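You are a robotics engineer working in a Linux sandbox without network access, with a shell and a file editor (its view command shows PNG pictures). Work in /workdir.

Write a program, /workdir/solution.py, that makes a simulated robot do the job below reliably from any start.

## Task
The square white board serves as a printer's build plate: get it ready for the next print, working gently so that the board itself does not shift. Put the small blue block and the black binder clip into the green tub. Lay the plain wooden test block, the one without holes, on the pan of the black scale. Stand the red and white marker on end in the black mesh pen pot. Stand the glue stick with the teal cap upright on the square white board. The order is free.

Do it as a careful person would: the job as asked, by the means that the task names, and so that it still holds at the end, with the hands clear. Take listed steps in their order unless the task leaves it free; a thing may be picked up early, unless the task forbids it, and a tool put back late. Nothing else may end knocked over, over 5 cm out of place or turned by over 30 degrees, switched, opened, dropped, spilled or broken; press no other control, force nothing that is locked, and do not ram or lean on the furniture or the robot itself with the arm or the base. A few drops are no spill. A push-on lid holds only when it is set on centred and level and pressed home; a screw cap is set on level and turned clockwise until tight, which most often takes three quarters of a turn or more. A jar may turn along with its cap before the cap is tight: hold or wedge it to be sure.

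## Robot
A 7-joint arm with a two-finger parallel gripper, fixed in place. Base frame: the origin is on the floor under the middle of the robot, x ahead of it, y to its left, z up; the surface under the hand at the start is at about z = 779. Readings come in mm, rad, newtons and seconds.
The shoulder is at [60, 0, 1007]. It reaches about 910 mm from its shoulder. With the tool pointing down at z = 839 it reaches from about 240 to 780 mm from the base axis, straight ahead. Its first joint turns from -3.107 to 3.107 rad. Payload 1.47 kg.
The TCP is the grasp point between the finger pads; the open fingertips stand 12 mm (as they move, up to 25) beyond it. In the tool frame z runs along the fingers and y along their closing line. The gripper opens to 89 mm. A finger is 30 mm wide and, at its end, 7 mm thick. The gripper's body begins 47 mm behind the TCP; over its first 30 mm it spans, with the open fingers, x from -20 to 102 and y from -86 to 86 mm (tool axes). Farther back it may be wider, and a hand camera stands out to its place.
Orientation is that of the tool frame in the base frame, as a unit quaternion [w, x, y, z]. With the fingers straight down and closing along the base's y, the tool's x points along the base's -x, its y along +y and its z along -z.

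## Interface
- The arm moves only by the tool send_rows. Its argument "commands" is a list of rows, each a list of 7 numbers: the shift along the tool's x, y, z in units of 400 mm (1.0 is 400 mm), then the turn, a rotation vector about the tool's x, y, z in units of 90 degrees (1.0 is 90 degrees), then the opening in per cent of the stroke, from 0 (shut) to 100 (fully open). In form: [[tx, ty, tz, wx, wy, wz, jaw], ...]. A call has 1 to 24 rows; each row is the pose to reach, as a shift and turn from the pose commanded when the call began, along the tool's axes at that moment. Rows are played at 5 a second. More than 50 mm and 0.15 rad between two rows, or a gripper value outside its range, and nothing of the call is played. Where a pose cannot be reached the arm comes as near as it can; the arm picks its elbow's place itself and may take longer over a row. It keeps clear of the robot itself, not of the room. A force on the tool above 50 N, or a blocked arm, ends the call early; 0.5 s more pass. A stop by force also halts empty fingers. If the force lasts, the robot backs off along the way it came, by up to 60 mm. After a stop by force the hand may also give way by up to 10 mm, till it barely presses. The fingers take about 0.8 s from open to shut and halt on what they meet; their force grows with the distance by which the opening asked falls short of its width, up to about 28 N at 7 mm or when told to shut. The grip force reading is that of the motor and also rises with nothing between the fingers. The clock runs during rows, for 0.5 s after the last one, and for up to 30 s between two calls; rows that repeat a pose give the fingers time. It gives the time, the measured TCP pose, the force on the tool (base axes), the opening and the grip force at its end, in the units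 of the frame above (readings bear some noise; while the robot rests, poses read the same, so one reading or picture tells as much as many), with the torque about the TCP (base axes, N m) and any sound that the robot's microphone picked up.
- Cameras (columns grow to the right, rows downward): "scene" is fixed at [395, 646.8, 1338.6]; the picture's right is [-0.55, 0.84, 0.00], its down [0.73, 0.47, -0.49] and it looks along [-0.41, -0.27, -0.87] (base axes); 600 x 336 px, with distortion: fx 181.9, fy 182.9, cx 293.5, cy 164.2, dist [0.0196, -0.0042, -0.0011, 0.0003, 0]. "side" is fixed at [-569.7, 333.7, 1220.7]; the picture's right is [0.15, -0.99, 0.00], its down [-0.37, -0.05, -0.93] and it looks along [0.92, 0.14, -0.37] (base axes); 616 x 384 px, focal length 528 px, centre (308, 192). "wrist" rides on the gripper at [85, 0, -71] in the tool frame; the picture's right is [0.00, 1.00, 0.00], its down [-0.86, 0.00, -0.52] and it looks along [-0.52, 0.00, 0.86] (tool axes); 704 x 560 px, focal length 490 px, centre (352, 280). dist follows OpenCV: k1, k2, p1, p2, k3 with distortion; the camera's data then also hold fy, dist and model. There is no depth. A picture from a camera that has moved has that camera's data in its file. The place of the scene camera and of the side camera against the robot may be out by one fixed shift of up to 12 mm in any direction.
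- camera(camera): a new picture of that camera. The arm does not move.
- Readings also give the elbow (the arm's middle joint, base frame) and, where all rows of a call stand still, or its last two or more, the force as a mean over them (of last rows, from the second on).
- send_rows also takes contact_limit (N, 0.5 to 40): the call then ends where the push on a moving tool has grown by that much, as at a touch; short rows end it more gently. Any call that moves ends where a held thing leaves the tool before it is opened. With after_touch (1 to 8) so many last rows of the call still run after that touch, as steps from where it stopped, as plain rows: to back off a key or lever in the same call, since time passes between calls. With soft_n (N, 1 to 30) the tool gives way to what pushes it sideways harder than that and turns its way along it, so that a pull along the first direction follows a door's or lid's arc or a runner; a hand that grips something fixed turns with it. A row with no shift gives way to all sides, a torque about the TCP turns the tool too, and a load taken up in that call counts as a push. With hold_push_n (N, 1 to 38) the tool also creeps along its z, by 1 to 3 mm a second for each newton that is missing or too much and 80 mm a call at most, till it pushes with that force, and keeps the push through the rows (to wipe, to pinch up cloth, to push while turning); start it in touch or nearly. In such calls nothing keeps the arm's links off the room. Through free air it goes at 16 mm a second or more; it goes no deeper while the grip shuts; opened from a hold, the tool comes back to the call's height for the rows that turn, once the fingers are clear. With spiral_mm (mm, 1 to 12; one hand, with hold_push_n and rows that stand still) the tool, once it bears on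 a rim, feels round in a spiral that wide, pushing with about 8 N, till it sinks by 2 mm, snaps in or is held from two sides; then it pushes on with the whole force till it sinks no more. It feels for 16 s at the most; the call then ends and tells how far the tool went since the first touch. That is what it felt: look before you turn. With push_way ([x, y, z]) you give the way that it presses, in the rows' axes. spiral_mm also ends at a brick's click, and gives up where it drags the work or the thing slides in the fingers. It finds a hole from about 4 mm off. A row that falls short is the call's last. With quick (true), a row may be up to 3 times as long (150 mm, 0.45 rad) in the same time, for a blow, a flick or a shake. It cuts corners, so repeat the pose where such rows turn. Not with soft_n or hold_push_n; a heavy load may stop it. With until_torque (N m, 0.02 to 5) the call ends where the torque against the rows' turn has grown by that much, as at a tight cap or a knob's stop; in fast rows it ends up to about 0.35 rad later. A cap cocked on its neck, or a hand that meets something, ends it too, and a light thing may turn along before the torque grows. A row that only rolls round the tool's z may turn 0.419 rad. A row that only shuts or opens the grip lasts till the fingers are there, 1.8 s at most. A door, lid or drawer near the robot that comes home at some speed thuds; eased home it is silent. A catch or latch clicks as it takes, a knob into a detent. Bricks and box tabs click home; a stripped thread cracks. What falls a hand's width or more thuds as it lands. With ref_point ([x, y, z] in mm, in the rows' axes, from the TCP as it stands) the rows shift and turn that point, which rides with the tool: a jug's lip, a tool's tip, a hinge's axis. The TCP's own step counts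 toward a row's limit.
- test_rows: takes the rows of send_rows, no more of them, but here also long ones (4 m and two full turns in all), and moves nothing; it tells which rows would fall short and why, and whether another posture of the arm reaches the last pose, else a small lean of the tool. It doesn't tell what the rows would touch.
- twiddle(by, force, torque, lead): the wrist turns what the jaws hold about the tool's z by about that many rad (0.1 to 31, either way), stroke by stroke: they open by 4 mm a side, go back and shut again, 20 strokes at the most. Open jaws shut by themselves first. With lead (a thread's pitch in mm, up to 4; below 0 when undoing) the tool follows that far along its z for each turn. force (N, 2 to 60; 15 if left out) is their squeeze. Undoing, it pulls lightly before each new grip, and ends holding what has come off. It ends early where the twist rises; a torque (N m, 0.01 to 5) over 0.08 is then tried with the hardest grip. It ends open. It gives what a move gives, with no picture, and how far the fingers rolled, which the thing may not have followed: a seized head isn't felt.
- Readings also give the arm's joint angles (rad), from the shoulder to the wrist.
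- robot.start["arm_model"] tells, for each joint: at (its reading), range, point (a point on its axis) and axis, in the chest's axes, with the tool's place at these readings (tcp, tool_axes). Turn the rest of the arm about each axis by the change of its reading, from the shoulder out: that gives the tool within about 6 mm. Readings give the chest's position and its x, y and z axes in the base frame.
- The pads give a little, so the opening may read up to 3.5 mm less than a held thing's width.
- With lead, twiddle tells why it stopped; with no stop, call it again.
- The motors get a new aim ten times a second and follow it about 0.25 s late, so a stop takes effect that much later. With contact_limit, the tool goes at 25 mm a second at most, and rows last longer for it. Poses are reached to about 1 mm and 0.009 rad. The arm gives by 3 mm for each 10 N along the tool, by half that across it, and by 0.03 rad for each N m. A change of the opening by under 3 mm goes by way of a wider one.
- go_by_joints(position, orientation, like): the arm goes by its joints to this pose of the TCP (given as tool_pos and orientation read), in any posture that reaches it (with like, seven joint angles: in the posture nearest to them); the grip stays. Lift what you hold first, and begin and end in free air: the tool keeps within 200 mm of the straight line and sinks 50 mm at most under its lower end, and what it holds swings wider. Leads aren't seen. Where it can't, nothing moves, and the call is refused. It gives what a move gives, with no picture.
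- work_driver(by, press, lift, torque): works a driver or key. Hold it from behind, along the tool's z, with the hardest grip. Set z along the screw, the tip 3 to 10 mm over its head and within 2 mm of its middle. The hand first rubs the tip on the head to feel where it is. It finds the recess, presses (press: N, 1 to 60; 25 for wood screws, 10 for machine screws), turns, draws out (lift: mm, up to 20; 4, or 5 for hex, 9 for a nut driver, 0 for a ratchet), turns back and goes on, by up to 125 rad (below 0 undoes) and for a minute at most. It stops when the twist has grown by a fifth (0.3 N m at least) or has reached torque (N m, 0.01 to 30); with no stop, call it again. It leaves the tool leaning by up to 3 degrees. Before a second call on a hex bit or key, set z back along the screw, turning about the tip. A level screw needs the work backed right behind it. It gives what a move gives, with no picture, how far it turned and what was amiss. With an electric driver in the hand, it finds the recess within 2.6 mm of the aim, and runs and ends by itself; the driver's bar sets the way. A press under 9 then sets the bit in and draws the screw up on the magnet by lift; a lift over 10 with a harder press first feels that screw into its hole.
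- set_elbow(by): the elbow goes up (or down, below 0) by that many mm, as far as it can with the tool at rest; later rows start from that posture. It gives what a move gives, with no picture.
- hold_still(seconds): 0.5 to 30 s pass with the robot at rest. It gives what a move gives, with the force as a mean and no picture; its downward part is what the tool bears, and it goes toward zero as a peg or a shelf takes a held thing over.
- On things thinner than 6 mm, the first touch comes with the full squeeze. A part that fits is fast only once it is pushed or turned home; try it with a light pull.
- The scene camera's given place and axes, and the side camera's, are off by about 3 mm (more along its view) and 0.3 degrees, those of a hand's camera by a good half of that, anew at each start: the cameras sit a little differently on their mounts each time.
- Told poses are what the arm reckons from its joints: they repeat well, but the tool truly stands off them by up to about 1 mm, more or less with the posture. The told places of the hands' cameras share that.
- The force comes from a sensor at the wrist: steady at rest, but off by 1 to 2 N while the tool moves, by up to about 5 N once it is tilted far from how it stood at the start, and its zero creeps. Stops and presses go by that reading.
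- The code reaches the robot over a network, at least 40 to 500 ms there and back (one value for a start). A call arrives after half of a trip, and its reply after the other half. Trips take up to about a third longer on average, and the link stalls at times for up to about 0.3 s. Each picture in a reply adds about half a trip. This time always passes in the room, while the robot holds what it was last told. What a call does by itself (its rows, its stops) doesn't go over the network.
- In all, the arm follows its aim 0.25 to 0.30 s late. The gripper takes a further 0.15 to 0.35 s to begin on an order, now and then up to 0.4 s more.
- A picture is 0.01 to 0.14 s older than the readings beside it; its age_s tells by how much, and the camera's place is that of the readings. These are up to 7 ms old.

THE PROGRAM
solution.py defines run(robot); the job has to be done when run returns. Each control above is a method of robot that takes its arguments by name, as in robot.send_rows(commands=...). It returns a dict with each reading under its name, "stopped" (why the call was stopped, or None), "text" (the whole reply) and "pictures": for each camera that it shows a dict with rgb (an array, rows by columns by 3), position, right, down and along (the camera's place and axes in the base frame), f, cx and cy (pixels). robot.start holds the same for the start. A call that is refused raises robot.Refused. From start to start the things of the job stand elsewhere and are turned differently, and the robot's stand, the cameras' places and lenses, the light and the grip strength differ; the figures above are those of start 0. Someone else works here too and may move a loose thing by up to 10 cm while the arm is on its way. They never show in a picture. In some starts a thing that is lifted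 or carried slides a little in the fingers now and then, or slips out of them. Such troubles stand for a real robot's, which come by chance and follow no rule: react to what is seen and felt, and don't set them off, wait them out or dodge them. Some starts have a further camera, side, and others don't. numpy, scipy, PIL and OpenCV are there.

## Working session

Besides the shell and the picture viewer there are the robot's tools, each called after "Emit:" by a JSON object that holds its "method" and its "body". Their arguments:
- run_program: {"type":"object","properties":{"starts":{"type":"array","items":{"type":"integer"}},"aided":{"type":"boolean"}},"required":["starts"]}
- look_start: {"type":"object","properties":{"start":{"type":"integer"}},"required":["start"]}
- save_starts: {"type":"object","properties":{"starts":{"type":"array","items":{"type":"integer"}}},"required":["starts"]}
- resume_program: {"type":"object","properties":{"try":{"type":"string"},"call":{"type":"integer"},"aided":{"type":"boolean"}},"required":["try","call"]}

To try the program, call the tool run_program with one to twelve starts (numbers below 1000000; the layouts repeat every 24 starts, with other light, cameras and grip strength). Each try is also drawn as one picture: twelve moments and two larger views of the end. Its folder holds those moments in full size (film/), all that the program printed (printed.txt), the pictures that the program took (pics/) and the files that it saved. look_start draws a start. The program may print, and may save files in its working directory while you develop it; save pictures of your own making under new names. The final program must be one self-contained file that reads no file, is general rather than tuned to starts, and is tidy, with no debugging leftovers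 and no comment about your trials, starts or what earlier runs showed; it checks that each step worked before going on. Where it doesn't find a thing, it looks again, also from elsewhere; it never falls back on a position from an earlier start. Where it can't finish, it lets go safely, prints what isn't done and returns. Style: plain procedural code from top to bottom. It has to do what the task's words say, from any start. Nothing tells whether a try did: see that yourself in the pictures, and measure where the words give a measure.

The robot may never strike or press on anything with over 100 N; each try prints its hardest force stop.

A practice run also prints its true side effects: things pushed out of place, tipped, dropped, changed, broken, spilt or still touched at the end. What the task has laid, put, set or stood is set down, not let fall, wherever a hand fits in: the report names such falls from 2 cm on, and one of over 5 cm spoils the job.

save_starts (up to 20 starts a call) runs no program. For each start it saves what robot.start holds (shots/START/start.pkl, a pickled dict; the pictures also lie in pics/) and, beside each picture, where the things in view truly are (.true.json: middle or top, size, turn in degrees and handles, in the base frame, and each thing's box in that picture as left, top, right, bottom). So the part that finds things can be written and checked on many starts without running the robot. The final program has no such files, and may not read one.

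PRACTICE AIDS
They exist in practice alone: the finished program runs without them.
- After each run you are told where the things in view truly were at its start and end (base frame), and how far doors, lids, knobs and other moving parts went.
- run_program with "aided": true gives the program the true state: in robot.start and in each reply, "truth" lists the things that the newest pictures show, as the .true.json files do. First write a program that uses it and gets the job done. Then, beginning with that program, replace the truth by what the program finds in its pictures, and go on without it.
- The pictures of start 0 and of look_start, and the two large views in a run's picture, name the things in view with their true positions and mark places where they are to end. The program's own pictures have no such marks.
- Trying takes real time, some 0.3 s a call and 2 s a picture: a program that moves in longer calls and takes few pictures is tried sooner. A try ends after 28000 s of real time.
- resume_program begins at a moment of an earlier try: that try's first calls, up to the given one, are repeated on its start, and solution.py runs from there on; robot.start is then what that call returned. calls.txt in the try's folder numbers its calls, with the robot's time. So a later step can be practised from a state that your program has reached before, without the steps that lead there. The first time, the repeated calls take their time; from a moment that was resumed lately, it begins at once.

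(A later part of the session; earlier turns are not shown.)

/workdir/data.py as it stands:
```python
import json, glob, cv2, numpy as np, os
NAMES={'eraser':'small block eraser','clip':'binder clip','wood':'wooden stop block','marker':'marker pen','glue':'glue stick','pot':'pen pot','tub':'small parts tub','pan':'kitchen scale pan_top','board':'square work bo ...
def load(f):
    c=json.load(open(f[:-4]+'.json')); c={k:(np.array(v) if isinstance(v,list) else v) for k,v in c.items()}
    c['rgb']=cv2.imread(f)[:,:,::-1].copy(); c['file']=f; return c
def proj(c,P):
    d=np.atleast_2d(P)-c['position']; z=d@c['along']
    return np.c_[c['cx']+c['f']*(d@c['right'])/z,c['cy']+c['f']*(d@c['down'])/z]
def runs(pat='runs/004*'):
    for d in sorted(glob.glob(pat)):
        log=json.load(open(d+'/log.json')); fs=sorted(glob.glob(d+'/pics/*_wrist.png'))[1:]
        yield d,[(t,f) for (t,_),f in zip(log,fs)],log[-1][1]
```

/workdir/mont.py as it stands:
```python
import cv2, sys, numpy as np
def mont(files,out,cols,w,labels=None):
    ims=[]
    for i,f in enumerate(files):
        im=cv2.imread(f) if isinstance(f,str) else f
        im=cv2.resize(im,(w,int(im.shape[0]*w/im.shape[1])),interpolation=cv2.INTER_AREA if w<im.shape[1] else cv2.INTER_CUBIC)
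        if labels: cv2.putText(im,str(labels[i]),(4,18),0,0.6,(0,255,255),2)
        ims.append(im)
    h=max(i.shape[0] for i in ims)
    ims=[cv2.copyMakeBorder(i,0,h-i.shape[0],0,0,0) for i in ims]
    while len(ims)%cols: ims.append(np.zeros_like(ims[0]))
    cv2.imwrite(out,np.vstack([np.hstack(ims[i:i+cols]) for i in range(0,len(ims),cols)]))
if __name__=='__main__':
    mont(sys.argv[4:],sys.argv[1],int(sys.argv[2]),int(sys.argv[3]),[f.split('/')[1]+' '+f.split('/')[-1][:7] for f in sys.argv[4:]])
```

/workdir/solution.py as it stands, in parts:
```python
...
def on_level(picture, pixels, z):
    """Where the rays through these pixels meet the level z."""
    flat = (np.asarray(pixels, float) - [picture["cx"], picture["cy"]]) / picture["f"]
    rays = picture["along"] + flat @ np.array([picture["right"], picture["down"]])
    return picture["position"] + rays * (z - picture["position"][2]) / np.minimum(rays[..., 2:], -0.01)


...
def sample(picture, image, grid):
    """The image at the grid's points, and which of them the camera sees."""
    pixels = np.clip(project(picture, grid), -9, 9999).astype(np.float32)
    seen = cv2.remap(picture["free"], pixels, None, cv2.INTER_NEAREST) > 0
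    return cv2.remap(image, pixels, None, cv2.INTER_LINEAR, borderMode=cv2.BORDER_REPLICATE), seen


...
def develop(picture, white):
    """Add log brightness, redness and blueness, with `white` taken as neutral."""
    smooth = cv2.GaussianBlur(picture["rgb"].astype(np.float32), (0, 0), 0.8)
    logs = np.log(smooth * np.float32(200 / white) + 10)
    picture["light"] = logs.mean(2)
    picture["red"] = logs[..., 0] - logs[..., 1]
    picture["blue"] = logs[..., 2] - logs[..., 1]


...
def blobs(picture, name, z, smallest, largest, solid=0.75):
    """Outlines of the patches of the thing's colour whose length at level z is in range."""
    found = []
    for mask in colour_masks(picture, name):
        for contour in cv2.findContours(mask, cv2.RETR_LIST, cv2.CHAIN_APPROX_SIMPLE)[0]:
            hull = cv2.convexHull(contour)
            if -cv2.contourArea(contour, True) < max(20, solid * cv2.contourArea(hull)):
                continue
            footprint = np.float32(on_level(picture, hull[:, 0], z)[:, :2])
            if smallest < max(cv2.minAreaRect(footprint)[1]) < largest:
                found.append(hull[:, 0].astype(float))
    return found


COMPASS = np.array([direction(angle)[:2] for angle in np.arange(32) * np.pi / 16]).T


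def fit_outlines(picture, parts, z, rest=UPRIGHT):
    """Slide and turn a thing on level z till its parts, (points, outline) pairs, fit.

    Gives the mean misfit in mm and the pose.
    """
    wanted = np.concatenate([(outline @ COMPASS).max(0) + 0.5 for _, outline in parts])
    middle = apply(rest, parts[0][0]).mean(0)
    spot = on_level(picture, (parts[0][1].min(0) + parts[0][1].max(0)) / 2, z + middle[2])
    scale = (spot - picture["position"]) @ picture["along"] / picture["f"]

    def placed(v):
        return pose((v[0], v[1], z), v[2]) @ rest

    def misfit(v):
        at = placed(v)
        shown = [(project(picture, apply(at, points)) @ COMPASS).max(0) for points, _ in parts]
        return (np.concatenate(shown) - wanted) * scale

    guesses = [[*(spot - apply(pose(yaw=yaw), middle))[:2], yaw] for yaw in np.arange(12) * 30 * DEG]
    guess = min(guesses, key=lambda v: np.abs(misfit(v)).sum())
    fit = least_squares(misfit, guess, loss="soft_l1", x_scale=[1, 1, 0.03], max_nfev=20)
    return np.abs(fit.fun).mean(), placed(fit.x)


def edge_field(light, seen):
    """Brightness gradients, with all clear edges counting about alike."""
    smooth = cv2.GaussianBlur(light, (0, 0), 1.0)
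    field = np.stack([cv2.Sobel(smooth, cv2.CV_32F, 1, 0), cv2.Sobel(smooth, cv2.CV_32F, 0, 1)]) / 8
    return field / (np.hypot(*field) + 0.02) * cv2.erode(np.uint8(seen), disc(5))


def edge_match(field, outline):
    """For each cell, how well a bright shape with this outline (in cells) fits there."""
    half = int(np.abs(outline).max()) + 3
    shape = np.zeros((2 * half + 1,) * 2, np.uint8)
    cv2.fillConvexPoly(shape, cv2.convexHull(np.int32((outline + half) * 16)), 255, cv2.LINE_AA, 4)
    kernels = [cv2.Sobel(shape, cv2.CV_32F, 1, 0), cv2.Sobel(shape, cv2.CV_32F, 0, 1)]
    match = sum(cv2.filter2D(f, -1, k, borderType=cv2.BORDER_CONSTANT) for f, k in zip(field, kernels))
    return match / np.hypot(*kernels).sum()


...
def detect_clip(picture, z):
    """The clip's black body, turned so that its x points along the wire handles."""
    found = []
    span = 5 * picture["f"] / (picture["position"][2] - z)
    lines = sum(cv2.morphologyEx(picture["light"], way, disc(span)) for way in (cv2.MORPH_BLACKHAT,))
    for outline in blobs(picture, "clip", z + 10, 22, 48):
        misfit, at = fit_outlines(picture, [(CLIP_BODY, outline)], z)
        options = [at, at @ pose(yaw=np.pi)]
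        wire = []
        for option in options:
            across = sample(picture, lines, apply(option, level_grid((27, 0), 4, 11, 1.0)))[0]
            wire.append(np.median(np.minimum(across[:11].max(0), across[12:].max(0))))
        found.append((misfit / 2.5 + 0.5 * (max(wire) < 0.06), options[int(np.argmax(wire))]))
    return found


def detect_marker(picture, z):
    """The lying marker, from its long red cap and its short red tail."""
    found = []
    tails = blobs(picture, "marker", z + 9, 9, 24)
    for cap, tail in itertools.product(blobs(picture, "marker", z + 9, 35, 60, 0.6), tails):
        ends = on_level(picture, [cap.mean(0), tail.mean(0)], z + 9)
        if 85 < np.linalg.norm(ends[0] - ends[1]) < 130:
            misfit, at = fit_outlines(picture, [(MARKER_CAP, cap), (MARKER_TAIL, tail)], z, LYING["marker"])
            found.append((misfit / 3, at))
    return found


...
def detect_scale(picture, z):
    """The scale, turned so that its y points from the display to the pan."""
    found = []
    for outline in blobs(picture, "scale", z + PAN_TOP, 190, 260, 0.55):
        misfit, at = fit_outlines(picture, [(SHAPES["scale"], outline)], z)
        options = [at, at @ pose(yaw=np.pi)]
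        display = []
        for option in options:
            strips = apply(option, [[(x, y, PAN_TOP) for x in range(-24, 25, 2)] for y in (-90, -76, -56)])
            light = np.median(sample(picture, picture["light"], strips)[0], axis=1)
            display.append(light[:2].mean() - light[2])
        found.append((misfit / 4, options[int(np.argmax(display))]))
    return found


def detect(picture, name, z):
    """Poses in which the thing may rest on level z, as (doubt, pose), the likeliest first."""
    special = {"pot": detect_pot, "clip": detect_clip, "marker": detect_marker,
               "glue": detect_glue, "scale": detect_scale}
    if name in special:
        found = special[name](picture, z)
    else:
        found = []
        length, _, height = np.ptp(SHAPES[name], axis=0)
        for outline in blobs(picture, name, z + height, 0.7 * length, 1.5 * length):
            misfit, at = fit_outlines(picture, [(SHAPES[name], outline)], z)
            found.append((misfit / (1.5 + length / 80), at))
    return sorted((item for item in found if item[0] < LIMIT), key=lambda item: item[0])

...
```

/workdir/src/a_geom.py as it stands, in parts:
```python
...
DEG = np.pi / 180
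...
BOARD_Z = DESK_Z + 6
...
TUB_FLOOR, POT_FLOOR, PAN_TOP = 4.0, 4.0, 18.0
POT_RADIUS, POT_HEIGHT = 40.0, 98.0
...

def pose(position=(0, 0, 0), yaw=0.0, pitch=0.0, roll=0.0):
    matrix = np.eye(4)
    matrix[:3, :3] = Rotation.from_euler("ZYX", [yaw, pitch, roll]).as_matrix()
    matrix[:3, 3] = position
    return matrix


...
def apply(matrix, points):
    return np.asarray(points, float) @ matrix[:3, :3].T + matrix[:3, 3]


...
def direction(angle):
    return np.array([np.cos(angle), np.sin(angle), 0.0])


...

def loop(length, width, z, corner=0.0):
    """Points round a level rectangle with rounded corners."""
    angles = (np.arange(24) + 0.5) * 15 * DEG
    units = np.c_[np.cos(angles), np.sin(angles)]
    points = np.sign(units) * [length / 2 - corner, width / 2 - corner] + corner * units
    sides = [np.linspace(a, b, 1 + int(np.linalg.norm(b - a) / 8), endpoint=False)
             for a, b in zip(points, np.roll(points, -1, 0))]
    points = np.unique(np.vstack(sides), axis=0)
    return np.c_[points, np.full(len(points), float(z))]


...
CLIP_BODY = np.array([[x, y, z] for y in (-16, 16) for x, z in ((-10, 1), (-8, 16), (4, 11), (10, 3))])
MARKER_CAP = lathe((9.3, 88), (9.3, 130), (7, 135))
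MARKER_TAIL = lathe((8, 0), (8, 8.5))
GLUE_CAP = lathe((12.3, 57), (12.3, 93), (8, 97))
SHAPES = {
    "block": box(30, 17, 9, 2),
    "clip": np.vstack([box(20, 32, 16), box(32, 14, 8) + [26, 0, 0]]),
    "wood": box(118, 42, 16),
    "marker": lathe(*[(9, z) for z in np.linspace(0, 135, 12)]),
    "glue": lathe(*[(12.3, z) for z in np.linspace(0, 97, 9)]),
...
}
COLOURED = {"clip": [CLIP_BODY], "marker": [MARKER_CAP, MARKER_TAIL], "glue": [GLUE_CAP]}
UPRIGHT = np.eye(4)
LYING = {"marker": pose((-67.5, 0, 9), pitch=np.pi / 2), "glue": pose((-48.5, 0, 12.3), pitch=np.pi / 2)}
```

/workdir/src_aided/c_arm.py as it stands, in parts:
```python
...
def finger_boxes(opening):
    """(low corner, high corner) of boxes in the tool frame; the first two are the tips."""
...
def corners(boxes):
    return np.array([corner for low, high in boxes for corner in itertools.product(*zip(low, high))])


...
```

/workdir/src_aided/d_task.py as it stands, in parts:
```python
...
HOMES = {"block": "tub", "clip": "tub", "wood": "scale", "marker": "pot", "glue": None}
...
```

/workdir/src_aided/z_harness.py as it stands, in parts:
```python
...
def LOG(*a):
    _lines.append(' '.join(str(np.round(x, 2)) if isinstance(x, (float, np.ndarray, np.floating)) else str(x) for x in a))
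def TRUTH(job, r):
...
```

View /workdir/v/a.jpg

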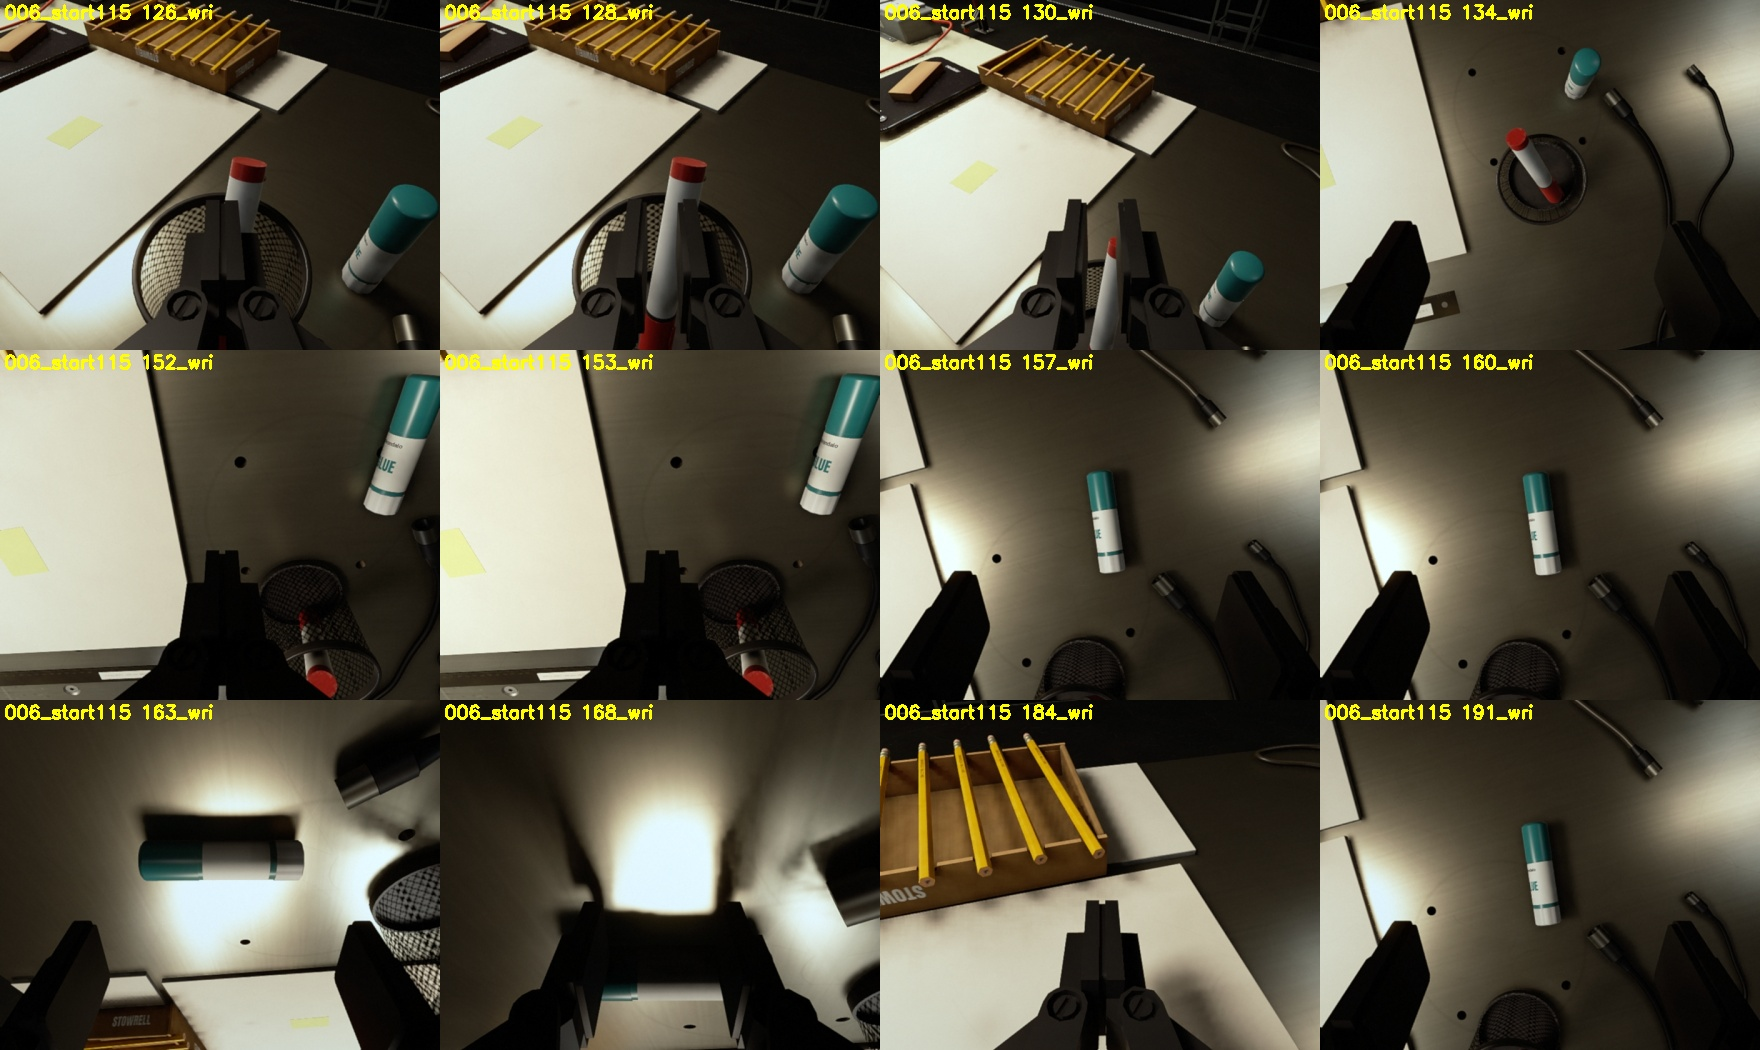

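```bash
cd /workdir && cat > src/b_vision.py <<'E'


# ---------------------------------------------------------------- pictures

def project(picture, points):
    offsets = np.asarray(points, float) - picture["position"]
    depth = np.maximum(offsets @ picture["along"], 1.0)[..., None]
    flat = np.stack([offsets @ picture["right"], offsets @ picture["down"]], -1)
    return flat * picture["f"] / depth + [picture["cx"], picture["cy"]]


def on_level(picture, pixels, z):
    """Where the rays through these pixels meet the level z."""
    flat = (np.asarray(pixels, float) - [picture["cx"], picture["cy"]]) / picture["f"]
    rays = picture["along"] + flat @ np.array([picture["right"], picture["down"]])
    return picture["position"] + rays * (z - picture["position"][2]) / np.minimum(rays[..., 2:], -0.01)


def crossing(pictures, points):
    """Where the rays from two cameras through two points meet, and by how much they miss."""
    eyes = np.array([picture["position"] for picture in pictures])
    rays = np.array(points) - eyes
    lengths = np.linalg.lstsq(rays.T * [1, -1], eyes[1] - eyes[0], rcond=None)[0]
    ends = eyes + rays * lengths[:, None]
    return ends.mean(0), np.linalg.norm(ends[0] - ends[1])


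def level_grid(centre, z, half, cell):
    steps = np.arange(-half, half + cell / 2, cell)
    x, y = np.meshgrid(centre[0] + steps, centre[1] + steps)
    return np.stack([x, y, np.full(x.shape, z)], -1)


def sample(picture, image, grid):
    """The image at the grid's points, and which of them the camera sees."""
    pixels = np.clip(project(picture, grid), -9, 9999).astype(np.float32)
    seen = cv2.remap(picture["free"], pixels, None, cv2.INTER_NEAREST) > 0
    return cv2.remap(image, pixels, None, cv2.INTER_LINEAR, borderMode=cv2.BORDER_REPLICATE), seen


def silhouette(picture, parts):
    """The mask of these convex parts."""
    mask = np.zeros(picture["rgb"].shape[:2], np.uint8)
    for points in parts:
        pixels = np.clip(project(picture, points), -9999, 9999).round().astype(np.int32)
        cv2.fillConvexPoly(mask, cv2.convexHull(pixels), 1)
    return mask


def disc(size):
    return cv2.getStructuringElement(cv2.MORPH_ELLIPSE, (int(size) | 1,) * 2)


def develop(picture, white):
    """Add log brightness, redness and blueness, with `white` taken as neutral."""
    smooth = cv2.GaussianBlur(picture["rgb"].astype(np.float32), (0, 0), 0.8)
    logs = np.log(smooth * np.float32(200 / white) + 10)
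    picture["light"] = logs.mean(2)
    picture["red"] = logs[..., 0] - logs[..., 1]
    picture["blue"] = logs[..., 2] - logs[..., 1]


def contrast(picture, name, at):
    """How far the thing's telling colour stands out at this pose; None if that is out of sight."""
    red, blue, light = picture["red"], picture["blue"], picture["light"]
    tint = {"block": blue, "wood": red - blue, "marker": red, "glue": -red, "tub": -red}.get(name, -light)
    inside = silhouette(picture, [apply(at, part) for part in telling_parts(name)])
    depth = cv2.distanceTransform(inside, cv2.DIST_L2, 3) - cv2.distanceTransform(1 - inside, cv2.DIST_L2, 3)
    pixel = np.linalg.norm(middle(name, at) - picture["position"]) / picture["f"]
    depth = np.clip(depth, -999, 999) * pixel * picture["free"]
    core, ring = depth > 2, (depth < -3) & (depth > -11)
    if min(core.sum(), ring.sum()) < 30:
        return None
    return np.percentile(tint[core], 25) - np.percentile(tint[ring], 40)


def colour_masks(picture, name):
    """Masks of the thing's telling colour, at several thresholds."""
    red, blue, light = picture["red"], picture["blue"], picture["light"]
    millimetre = picture["f"] / (picture["position"][2] - BOARD_Z)
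    if name == "block":
        masks = [(blue > t) & (red < -0.1) & (red > -0.85) & (light > 3.7) for t in (0.17, 0.1)]
    elif name == "wood":
        masks = [(red > 0.3 * t) & (red - blue > t) & (light > 3.7) for t in (0.36, 0.46, 0.58)]
    elif name == "marker":
        masks = [(red > t) & (blue > -0.4) for t in (0.6, 0.85)]
    elif name == "glue":
        masks = [(red < -t) & (blue > -0.07) & (blue < 0.25) for t in (0.45, 0.3)]
    elif name == "tub":
        masks = [(red < -t) & (blue < 0.05) for t in (0.3, 0.15)]
    elif name == "scale":
        masks = [light < t for t in (4.2, 3.9, 4.6)]
    else:
        ground = cv2.morphologyEx(cv2.convertScaleAbs(light, alpha=40), cv2.MORPH_CLOSE, disc(40 * millimetre)) / 40
        masks = [(ground - light > t) & (light < 4.4) & (np.abs(red - 0.1) < 0.35) for t in (1.25, 1.6, 0.9, 0.4)]
        masks = [cv2.morphologyEx(np.uint8(mask), cv2.MORPH_OPEN, disc(6.5 * millimetre)) for mask in masks]
    masks = [cv2.morphologyEx(np.uint8(mask) & picture["free"], cv2.MORPH_OPEN, disc(3)) for mask in masks]
    if name in LYING:
        masks = [cv2.morphologyEx(mask, cv2.MORPH_CLOSE, disc(5 * millimetre)) for mask in masks]
    return masks


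def blobs(picture, name, z, smallest, largest, solid=0.7):
    """Outlines of the patches of the thing's colour whose length at level z is in range."""
    found = []
    for mask in colour_masks(picture, name):
        for contour in cv2.findContours(mask, cv2.RETR_LIST, cv2.CHAIN_APPROX_SIMPLE)[0]:
            hull = cv2.convexHull(contour)
            if -cv2.contourArea(contour, True) < max(20, solid * cv2.contourArea(hull)):
                continue
            footprint = np.float32(on_level(picture, hull[:, 0], z)[:, :2])
            if smallest < max(cv2.minAreaRect(footprint)[1]) < largest:
                found.append(hull[:, 0].astype(float))
    return found


def outline_misfit(guess, picture, parts, z, rest, pixel):
    """How far (mm) the parts at (x, y, yaw) stand out of their outlines, in each compass direction."""
    at = pose((guess[0], guess[1], z), guess[2]) @ rest
    excess = [(project(picture, apply(at, points)) @ COMPASS.T).max(0) - (outline @ COMPASS.T).max(0) - 0.5
              for points, outline in parts]
    return np.concatenate(excess) * pixel


def fit_outlines(picture, parts, z, rest=UPRIGHT):
    """Slide and turn a thing on level z till its parts, (points, outline) pairs, fit.

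    Gives the mean misfit and the pose.
    """
    points, outline = parts[0]
    centre = apply(rest, points).mean(0)
    spot = on_level(picture, (outline.min(0) + outline.max(0)) / 2, z + centre[2])
    known = picture, parts, z, rest, (spot - picture["position"]) @ picture["along"] / picture["f"]
    guesses = [[*(spot - apply(pose(yaw=yaw), centre))[:2], yaw] for yaw in np.arange(12) * 30 * DEG]
    guess = guesses[np.argmin([np.abs(outline_misfit(guess, *known)).sum() for guess in guesses])]
    fit = least_squares(outline_misfit, guess, args=known, loss="soft_l1", x_scale=[1, 1, 0.03], max_nfev=20)
    return np.abs(fit.fun).mean(), pose((fit.x[0], fit.x[1], z), fit.x[2]) @ rest


def edge_field(light, seen):
    """Brightness gradients, with all clear edges counting about alike."""
    smooth = cv2.GaussianBlur(light, (0, 0), 1.0)
    field = np.stack([cv2.Sobel(smooth, cv2.CV_32F, 1, 0), cv2.Sobel(smooth, cv2.CV_32F, 0, 1)]) / 8
    return field / (np.hypot(*field) + 0.02) * cv2.erode(np.uint8(seen), disc(5))


def edge_match(field, outline):
    """For each cell, how well a bright shape with this outline (in cells) fits there."""
    half = int(np.abs(outline).max()) + 3
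    shape = np.zeros((2 * half + 1,) * 2, np.uint8)
    cv2.fillConvexPoly(shape, cv2.convexHull(np.int32((outline + half) * 16)), 255, cv2.LINE_AA, 4)
    kernels = [cv2.Sobel(shape, cv2.CV_32F, 1, 0), cv2.Sobel(shape, cv2.CV_32F, 0, 1)]
    match = sum(cv2.filter2D(f, -1, k, borderType=cv2.BORDER_CONSTANT) for f, k in zip(field, kernels))
    return match / np.hypot(*kernels).sum()


def ring_match(field, radius):
    """For each cell, how well a ring of this radius (in cells) fits there, be it bright or dark."""
    offsets = level_grid((0, 0), 0, int(radius) + 4, 1)
    angles = 2 * np.arctan2(offsets[..., 1], offsets[..., 0])
    ring = np.abs(np.linalg.norm(offsets, axis=2) - radius) < 2
    x, y = field
    match = cv2.filter2D(x * x - y * y, -1, ring * np.cos(angles)) + cv2.filter2D(2 * x * y, -1, ring * np.sin(angles))
    return match / ring.sum()


# --------------------------------------------------------------- detectors

def detect_slab(pictures, length, width, z, shade):
    """The pose of a bright (shade 1) or dark (-1) rectangle in a mosaic of the pictures, or None."""
    cell = 3.0
    grid = level_grid((300, 150), z, 810, cell)
    total, count = np.zeros((2, *grid.shape[:2]), np.float32)
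    for picture in pictures:
        light, seen = sample(picture, picture["light"], grid)
        total += shade * light * seen
        count += seen
    if not count.any():
        return None
    tone, seen = total / np.maximum(count, 1), count > 0
    field = edge_field(tone, seen)
    inside = disc(min(length, width) / cell)
    alike = seen & (tone > np.percentile(tone[seen], 50 + shade * np.array([-20, 45])).mean())
    filled = cv2.filter2D(np.float32(alike), -1, inside / inside.sum())
    best, slab = 0.3, None
    for yaw in np.arange(0, np.pi / 2 if length == width else np.pi, 9 / length):
        outline = apply(pose(yaw=yaw), loop(length, width, 0))[:, :2] / cell
        score = edge_match(field, outline) * np.minimum(filled / 0.75, 1)
        if score.max() > best:
            best, slab = score.max(), pose(grid.reshape(-1, 3)[score.argmax()], yaw)
    LOG('slab', length, best)
    return slab


def detect_pot(picture, z):
    """The pot shows as a dark disc, its foot, under a thin ring, its rim."""
    cell = 1.5
    centre = on_level(picture, (picture["cx"], picture["cy"]), z + POT_HEIGHT / 2)
    grids = [level_grid(centre, z + height, 400, cell) for height in (POT_FLOOR, POT_HEIGHT - 2)]
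    foot, rim = [edge_field(*sample(picture, picture["light"], grid)) for grid in grids]
    radius = (POT_RADIUS - 1.5) / cell
    score = np.maximum(-edge_match(foot, COMPASS * radius), 0.01) * np.maximum(ring_match(rim, radius), 0.01)
    x, y, _ = grids[0].reshape(-1, 3)[score.argmax()]
    return [(0.14 / score.max(), pose((x, y, z)))]


def detect_clip(picture, z):
    """The clip's black body, turned so that its x points along the wire handles."""
    found = []
    lines = cv2.morphologyEx(picture["light"], cv2.MORPH_BLACKHAT, disc(5 * picture["f"] / (picture["position"][2] - z)))
    for outline in blobs(picture, "clip", z + 10, 22, 48):
        misfit, at = fit_outlines(picture, [(CLIP_BODY, outline)], z)
        options, wire = [at, at @ pose(yaw=np.pi)], []
        for option in options:
            across = sample(picture, lines, apply(option, level_grid((27, 0), 4, 11, 1.0)))[0]
            wire.append(np.median(np.minimum(across[:11].max(0), across[12:].max(0))))
        found.append((misfit / 3 + 0.3 * (max(wire) < 0.06), options[np.argmax(wire)]))
    return found


def detect_marker(picture, z):
    """The lying marker, from its long red cap and its short red tail."""
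    found = []
    tails = blobs(picture, "marker", z + 9, 9, 26, 0.6)
    for cap, tail in itertools.product(blobs(picture, "marker", z + 9, 35, 62, 0.6), tails):
        ends = on_level(picture, [cap.mean(0), tail.mean(0)], z + 9)
        if 85 < np.linalg.norm(ends[0] - ends[1]) < 135:
            misfit, at = fit_outlines(picture, [(MARKER_CAP, cap), (MARKER_TAIL, tail)], z, LYING["marker"])
            found.append((misfit / 6, at))
    return found


def detect_glue(picture, z):
    """The glue stick from its cap.  The teal band near its foot tells which way a fallen one lies."""
    found = []
    band = [[(-10, y, height) for y in range(-8, 9, 2)] for height in range(8, 24)]
    for cap in blobs(picture, "glue", z + 50, 18, 75):
        misfit, at = fit_outlines(picture, [(GLUE_CAP, cap)], z)
        found.append((misfit / 2, at))
        misfit, at = fit_outlines(picture, [(GLUE_CAP, cap)], z, LYING["glue"])
        pivot = middle("glue", at)
        options = [pose(pivot, turn * DEG) @ pose(-pivot) @ at for turn in np.r_[-20:21:2, 160:201:2]]
        stripe = [np.ptp(sample(picture, picture["red"], apply(option, band))[0].mean(1)) for option in options]
        if max(stripe) > 0.08:
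            found.append((misfit / 2.5, options[np.argmax(stripe)]))
    return found


def detect_scale(picture, z):
    """The scale, turned so that its y points from the display to the pan."""
    found = []
    strips = [[(x, y, PAN_TOP) for x in range(-24, 25, 2)] for y in (-90, -76, -56)]
    for outline in blobs(picture, "scale", z + PAN_TOP, 190, 260, 0.55):
        misfit, at = fit_outlines(picture, [(SHAPES["scale"], outline)], z)
        options, display = [at, at @ pose(yaw=np.pi)], []
        for option in options:
            light = np.median(sample(picture, picture["light"], apply(option, strips))[0], axis=1)
            display.append(light[:2].mean() - light[2])
        found.append((misfit / 6, options[np.argmax(display)]))
    return found


def detect(picture, name, z):
    """Poses in which the thing may rest on level z, as (doubt, pose), the likeliest first."""
    special = {"pot": detect_pot, "clip": detect_clip, "marker": detect_marker,
               "glue": detect_glue, "scale": detect_scale}
    if name in special:
        found = special[name](picture, z)
    else:
        found = []
        length, _, height = np.ptp(SHAPES[name], axis=0)
        for outline in blobs(picture, name, z + height, 0.7 * length, 1.5 * length):
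            misfit, at = fit_outlines(picture, [(SHAPES[name], outline)], z)
            found.append((misfit / (2.5 + length / 60), at))
    return cheapest_first(item for item in found if item[0] < 1)
E
python - <<'E'
a=open('/workdir/src/a_geom.py').read()
a=a.replace('''COLOURED = {"clip": [CLIP_BODY], "marker": [MARKER_CAP, MARKER_TAIL], "glue": [GLUE_CAP]}\n''','')
a=a.replace('''def loop(''','''def cheapest_first(items):
    return sorted(items, key=lambda item: item[0])


def loop(''')
a+='''COMPASS = np.array([direction(angle)[:2] for angle in np.arange(32) * np.pi / 16])


def telling_parts(name):
    """The parts of the thing by whose colour it is known."""
    return {"clip": [CLIP_BODY], "marker": [MARKER_CAP, MARKER_TAIL], "glue": [GLUE_CAP]}.get(name, [SHAPES[name]])


def middle(name, at):
    points = np.vstack(telling_parts(name))
    return apply(at, (points.min(0) + points.max(0)) / 2)


def foot_level(name, at):
    return apply(at, SHAPES[name])[:, 2].min()


def stands(name, at):
    return name in LYING and abs(at[2, 2]) > 0.7
'''
open('/workdir/src/a_geom.py','w').write(a)
E
cat > replay.py <<'E'
"""helpers to replay a run's pictures offline"""
import json,glob,sys,time
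from data import load
src=''.join(open(f'src/{n}.py').read() for n in ('a_geom','b_vision','c_arm','d_task','z_harness'))
exec(src)
def pictures_of(d):
    C=json.load(open(d+'/calls.json')); fs=sorted(glob.glob(d+'/pics/*_wrist.png'))[1:]; job={'things':{}}; k=0; out=[]
    for c in C:
        TRUTH(job,{'truth':list(c['truth'].values())})
        if 'tool_pos' in c:
            w,x,y,z=c['orientation']; tool=pose(c['tool_pos']); tool[:3,:3]=Rotation.from_quat([x,y,z,w]).as_matrix(); op=c['opening']
        if c['call']=='camera':
            out.append(dict(file=fs[k],tool=tool,opening=op,true=dict(job['things']),board=job.get('board'),n=c['n'],k=k+1)); k+=1
    return out
def ready(e,white):
    p=load(e['file']); p.update(e)
    p['free']=1-cv2.dilate(silhouette(p,[apply(e['tool'],corners([b])) for b in finger_boxes(e['opening'])]),disc(19)); develop(p,white); return p
def white_of(P):
    v=[]
    for e in P[:9]:
        p=ready(e,np.full(3,200.)); a,b=sample(p,p['rgb'],apply(P[-1]['board'],level_grid((0,0),0,130,10))); v.append(a[b])
    return np.median(np.vstack(v),0)
E
cat > /tmp/t5.py <<'E'
import sys; sys.path.insert(0,'.')
from replay import *
from collections import defaultdict
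import re
from mont import mont
R=defaultdict(list); rng=np.random.default_rng(0); ims=[]
for d in sorted(glob.glob('runs/00[56]*')):
    try: P=pictures_of(d)
    except Exception as e: print(d,e); continue
    W=white_of(P); txt=open(d+'/log.txt').read()
    for sec in txt.split('===== ')[1:]:
        name=sec.split()[0]; ks=[int(x) for x in re.findall(r'pic(\d+)',sec)]
        if len(ks)<11 or 'MOVED' in sec: continue
        for tag,k,nm in (('hover',ks[1],name),('bottom',ks[2],name),('over',ks[6],HOMES[name]),('in',ks[7],HOMES[name])):
            if nm in (None,'pot'): continue
            p=ready(P[k-1],W); at=p['true'][nm]
            R[nm+' '+name,tag,1].append((contrast(p,nm,at),d[-3:],k))
            for i in range(3): R[nm+' '+name,tag,0].append((contrast(p,nm,pose(direction(rng.uniform(0,7))*rng.uniform(30,80))@at),d[-3:],k))
            if d.endswith('110') and tag in('bottom','hover'): im=p['rgb'][:,:,::-1].copy(); im[p['free']==0,2]+=60; ims.append(np.uint8(255*(im/255)**.6))
mont(ims[:6],'v/a.jpg',3,400)
for (n,t,s),v in R.items():
    w=sorted((round(float(a),2),b,c) for a,b,c in v if a is not None)
    print(n,t,'TRUE' if s else 'false',len(v)-len(w),w[:3] if s else [x[0] for x in w[-5:]],w[len(w)//2][0])
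E
python /tmp/t5.py
```

```text
clip clip hover TRUE 0 [(0.34, '112', 2), (0.59, '116', 2), (0.79, '111', 11)] 1.25
clip clip hover false 0 [0.03, 0.03, 0.05, 0.07, 1.16] -0.01
clip clip bottom TRUE 0 [(-0.25, '111', 12), (1.03, 'rt8', 3), (1.05, '117', 3)] 1.38
clip clip bottom false 1 [0.13, 0.19, 0.23, 0.65, 0.84] -0.03
tub clip over TRUE 0 [(0.14, 'rt8', 7), (0.16, '109', 7), (0.17, '115', 7)] 0.66
tub clip over false 0 [0.03, 0.03, 0.03, 0.04, 0.51] -0.01
tub clip in TRUE 0 [(0.15, '112', 8), (0.15, 't22', 17), (0.21, '116', 8)] 0.29
tub clip in false 0 [0.2, 0.29, 0.3, 0.38, 0.49] 0.0
block block hover TRUE 0 [(0.15, '109', 13), (0.26, '110', 13), (0.27, '111', 22)] 0.34
block block hover false 0 [0.01, 0.01, 0.02, 0.03, 0.23] -0.0
block block bottom TRUE 0 [(0.33, '109', 14), (0.34, '117', 14), (0.34, 'rt1', 14)] 0.36
block block bottom false 6 [0.02, 0.02, 0.06, 0.07, 0.13] 0.0
tub block over TRUE 0 [(0.27, '111', 27), (0.27, 'rt0', 18), (0.33, '109', 18)] 0.38
tub block over false 0 [0.03, 0.04, 0.27, 0.27, 0.27] -0.01
tub block in TRUE 0 [(0.14, '111', 28), (0.18, 'rt0', 19), (0.27, '110', 19)] 0.3
tub block in false 0 [0.02, 0.07, 0.1, 0.24, 0.39] -0.01
wood wood hover TRUE 0 [(0.47, 'rt1', 24), (0.5, 'rt8', 24), (0.51, '100', 24)] 0.53
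wood wood hover false 0 [0.02, 0.03, 0.03, 0.03, 0.04] -0.01
wood wood bottom TRUE 0 [(0.36, 'rt1', 25), (0.52, '100', 25), (0.52, '116', 25)] 0.56
wood wood bottom false 0 [0.01, 0.02, 0.03, 0.03, 0.53] -0.01
scale wood over TRUE 0 [(0.23, '109', 29), (0.27, '110', 29), (0.3, '119', 38)] 0.41
scale wood over false 0 [0.3, 0.32, 0.36, 0.37, 0.46] 0.03
scale wood in TRUE 0 [(0.39, '109', 30), (0.39, '110', 30), (0.43, '117', 30)] 0.6
scale wood in false 0 [0.37, 0.45, 0.49, 0.54, 0.55] -0.52
marker marker hover TRUE 0 [(0.3, '111', 44), (0.47, 'rt0', 35), (0.55, '100', 35)] 0.65
marker marker hover false 0 [0.01, 0.02, 0.02, 0.04, 0.05] 0.0
marker marker bottom TRUE 0 [(0.11, '115', 36), (0.25, '114', 36), (0.45, '113', 36)] 0.69
marker marker bottom false 0 [0.03, 0.05, 0.06, 0.07, 0.19] -0.0
glue glue hover TRUE 0 [(-0.05, '115', 55), (0.3, 'rt0', 46), (0.33, '111', 55)] 0.45
glue glue hover false 0 [0.0, 0.01, 0.01, 0.01, 0.02] 0.0
glue glue bottom TRUE 0 [(-0.11, '115', 56), (0.17, '111', 56), (0.2, '108', 47)] 0.35
glue glue bottom false 5 [0.06, 0.06, 0.12, 0.13, 0.14] -0.01
```

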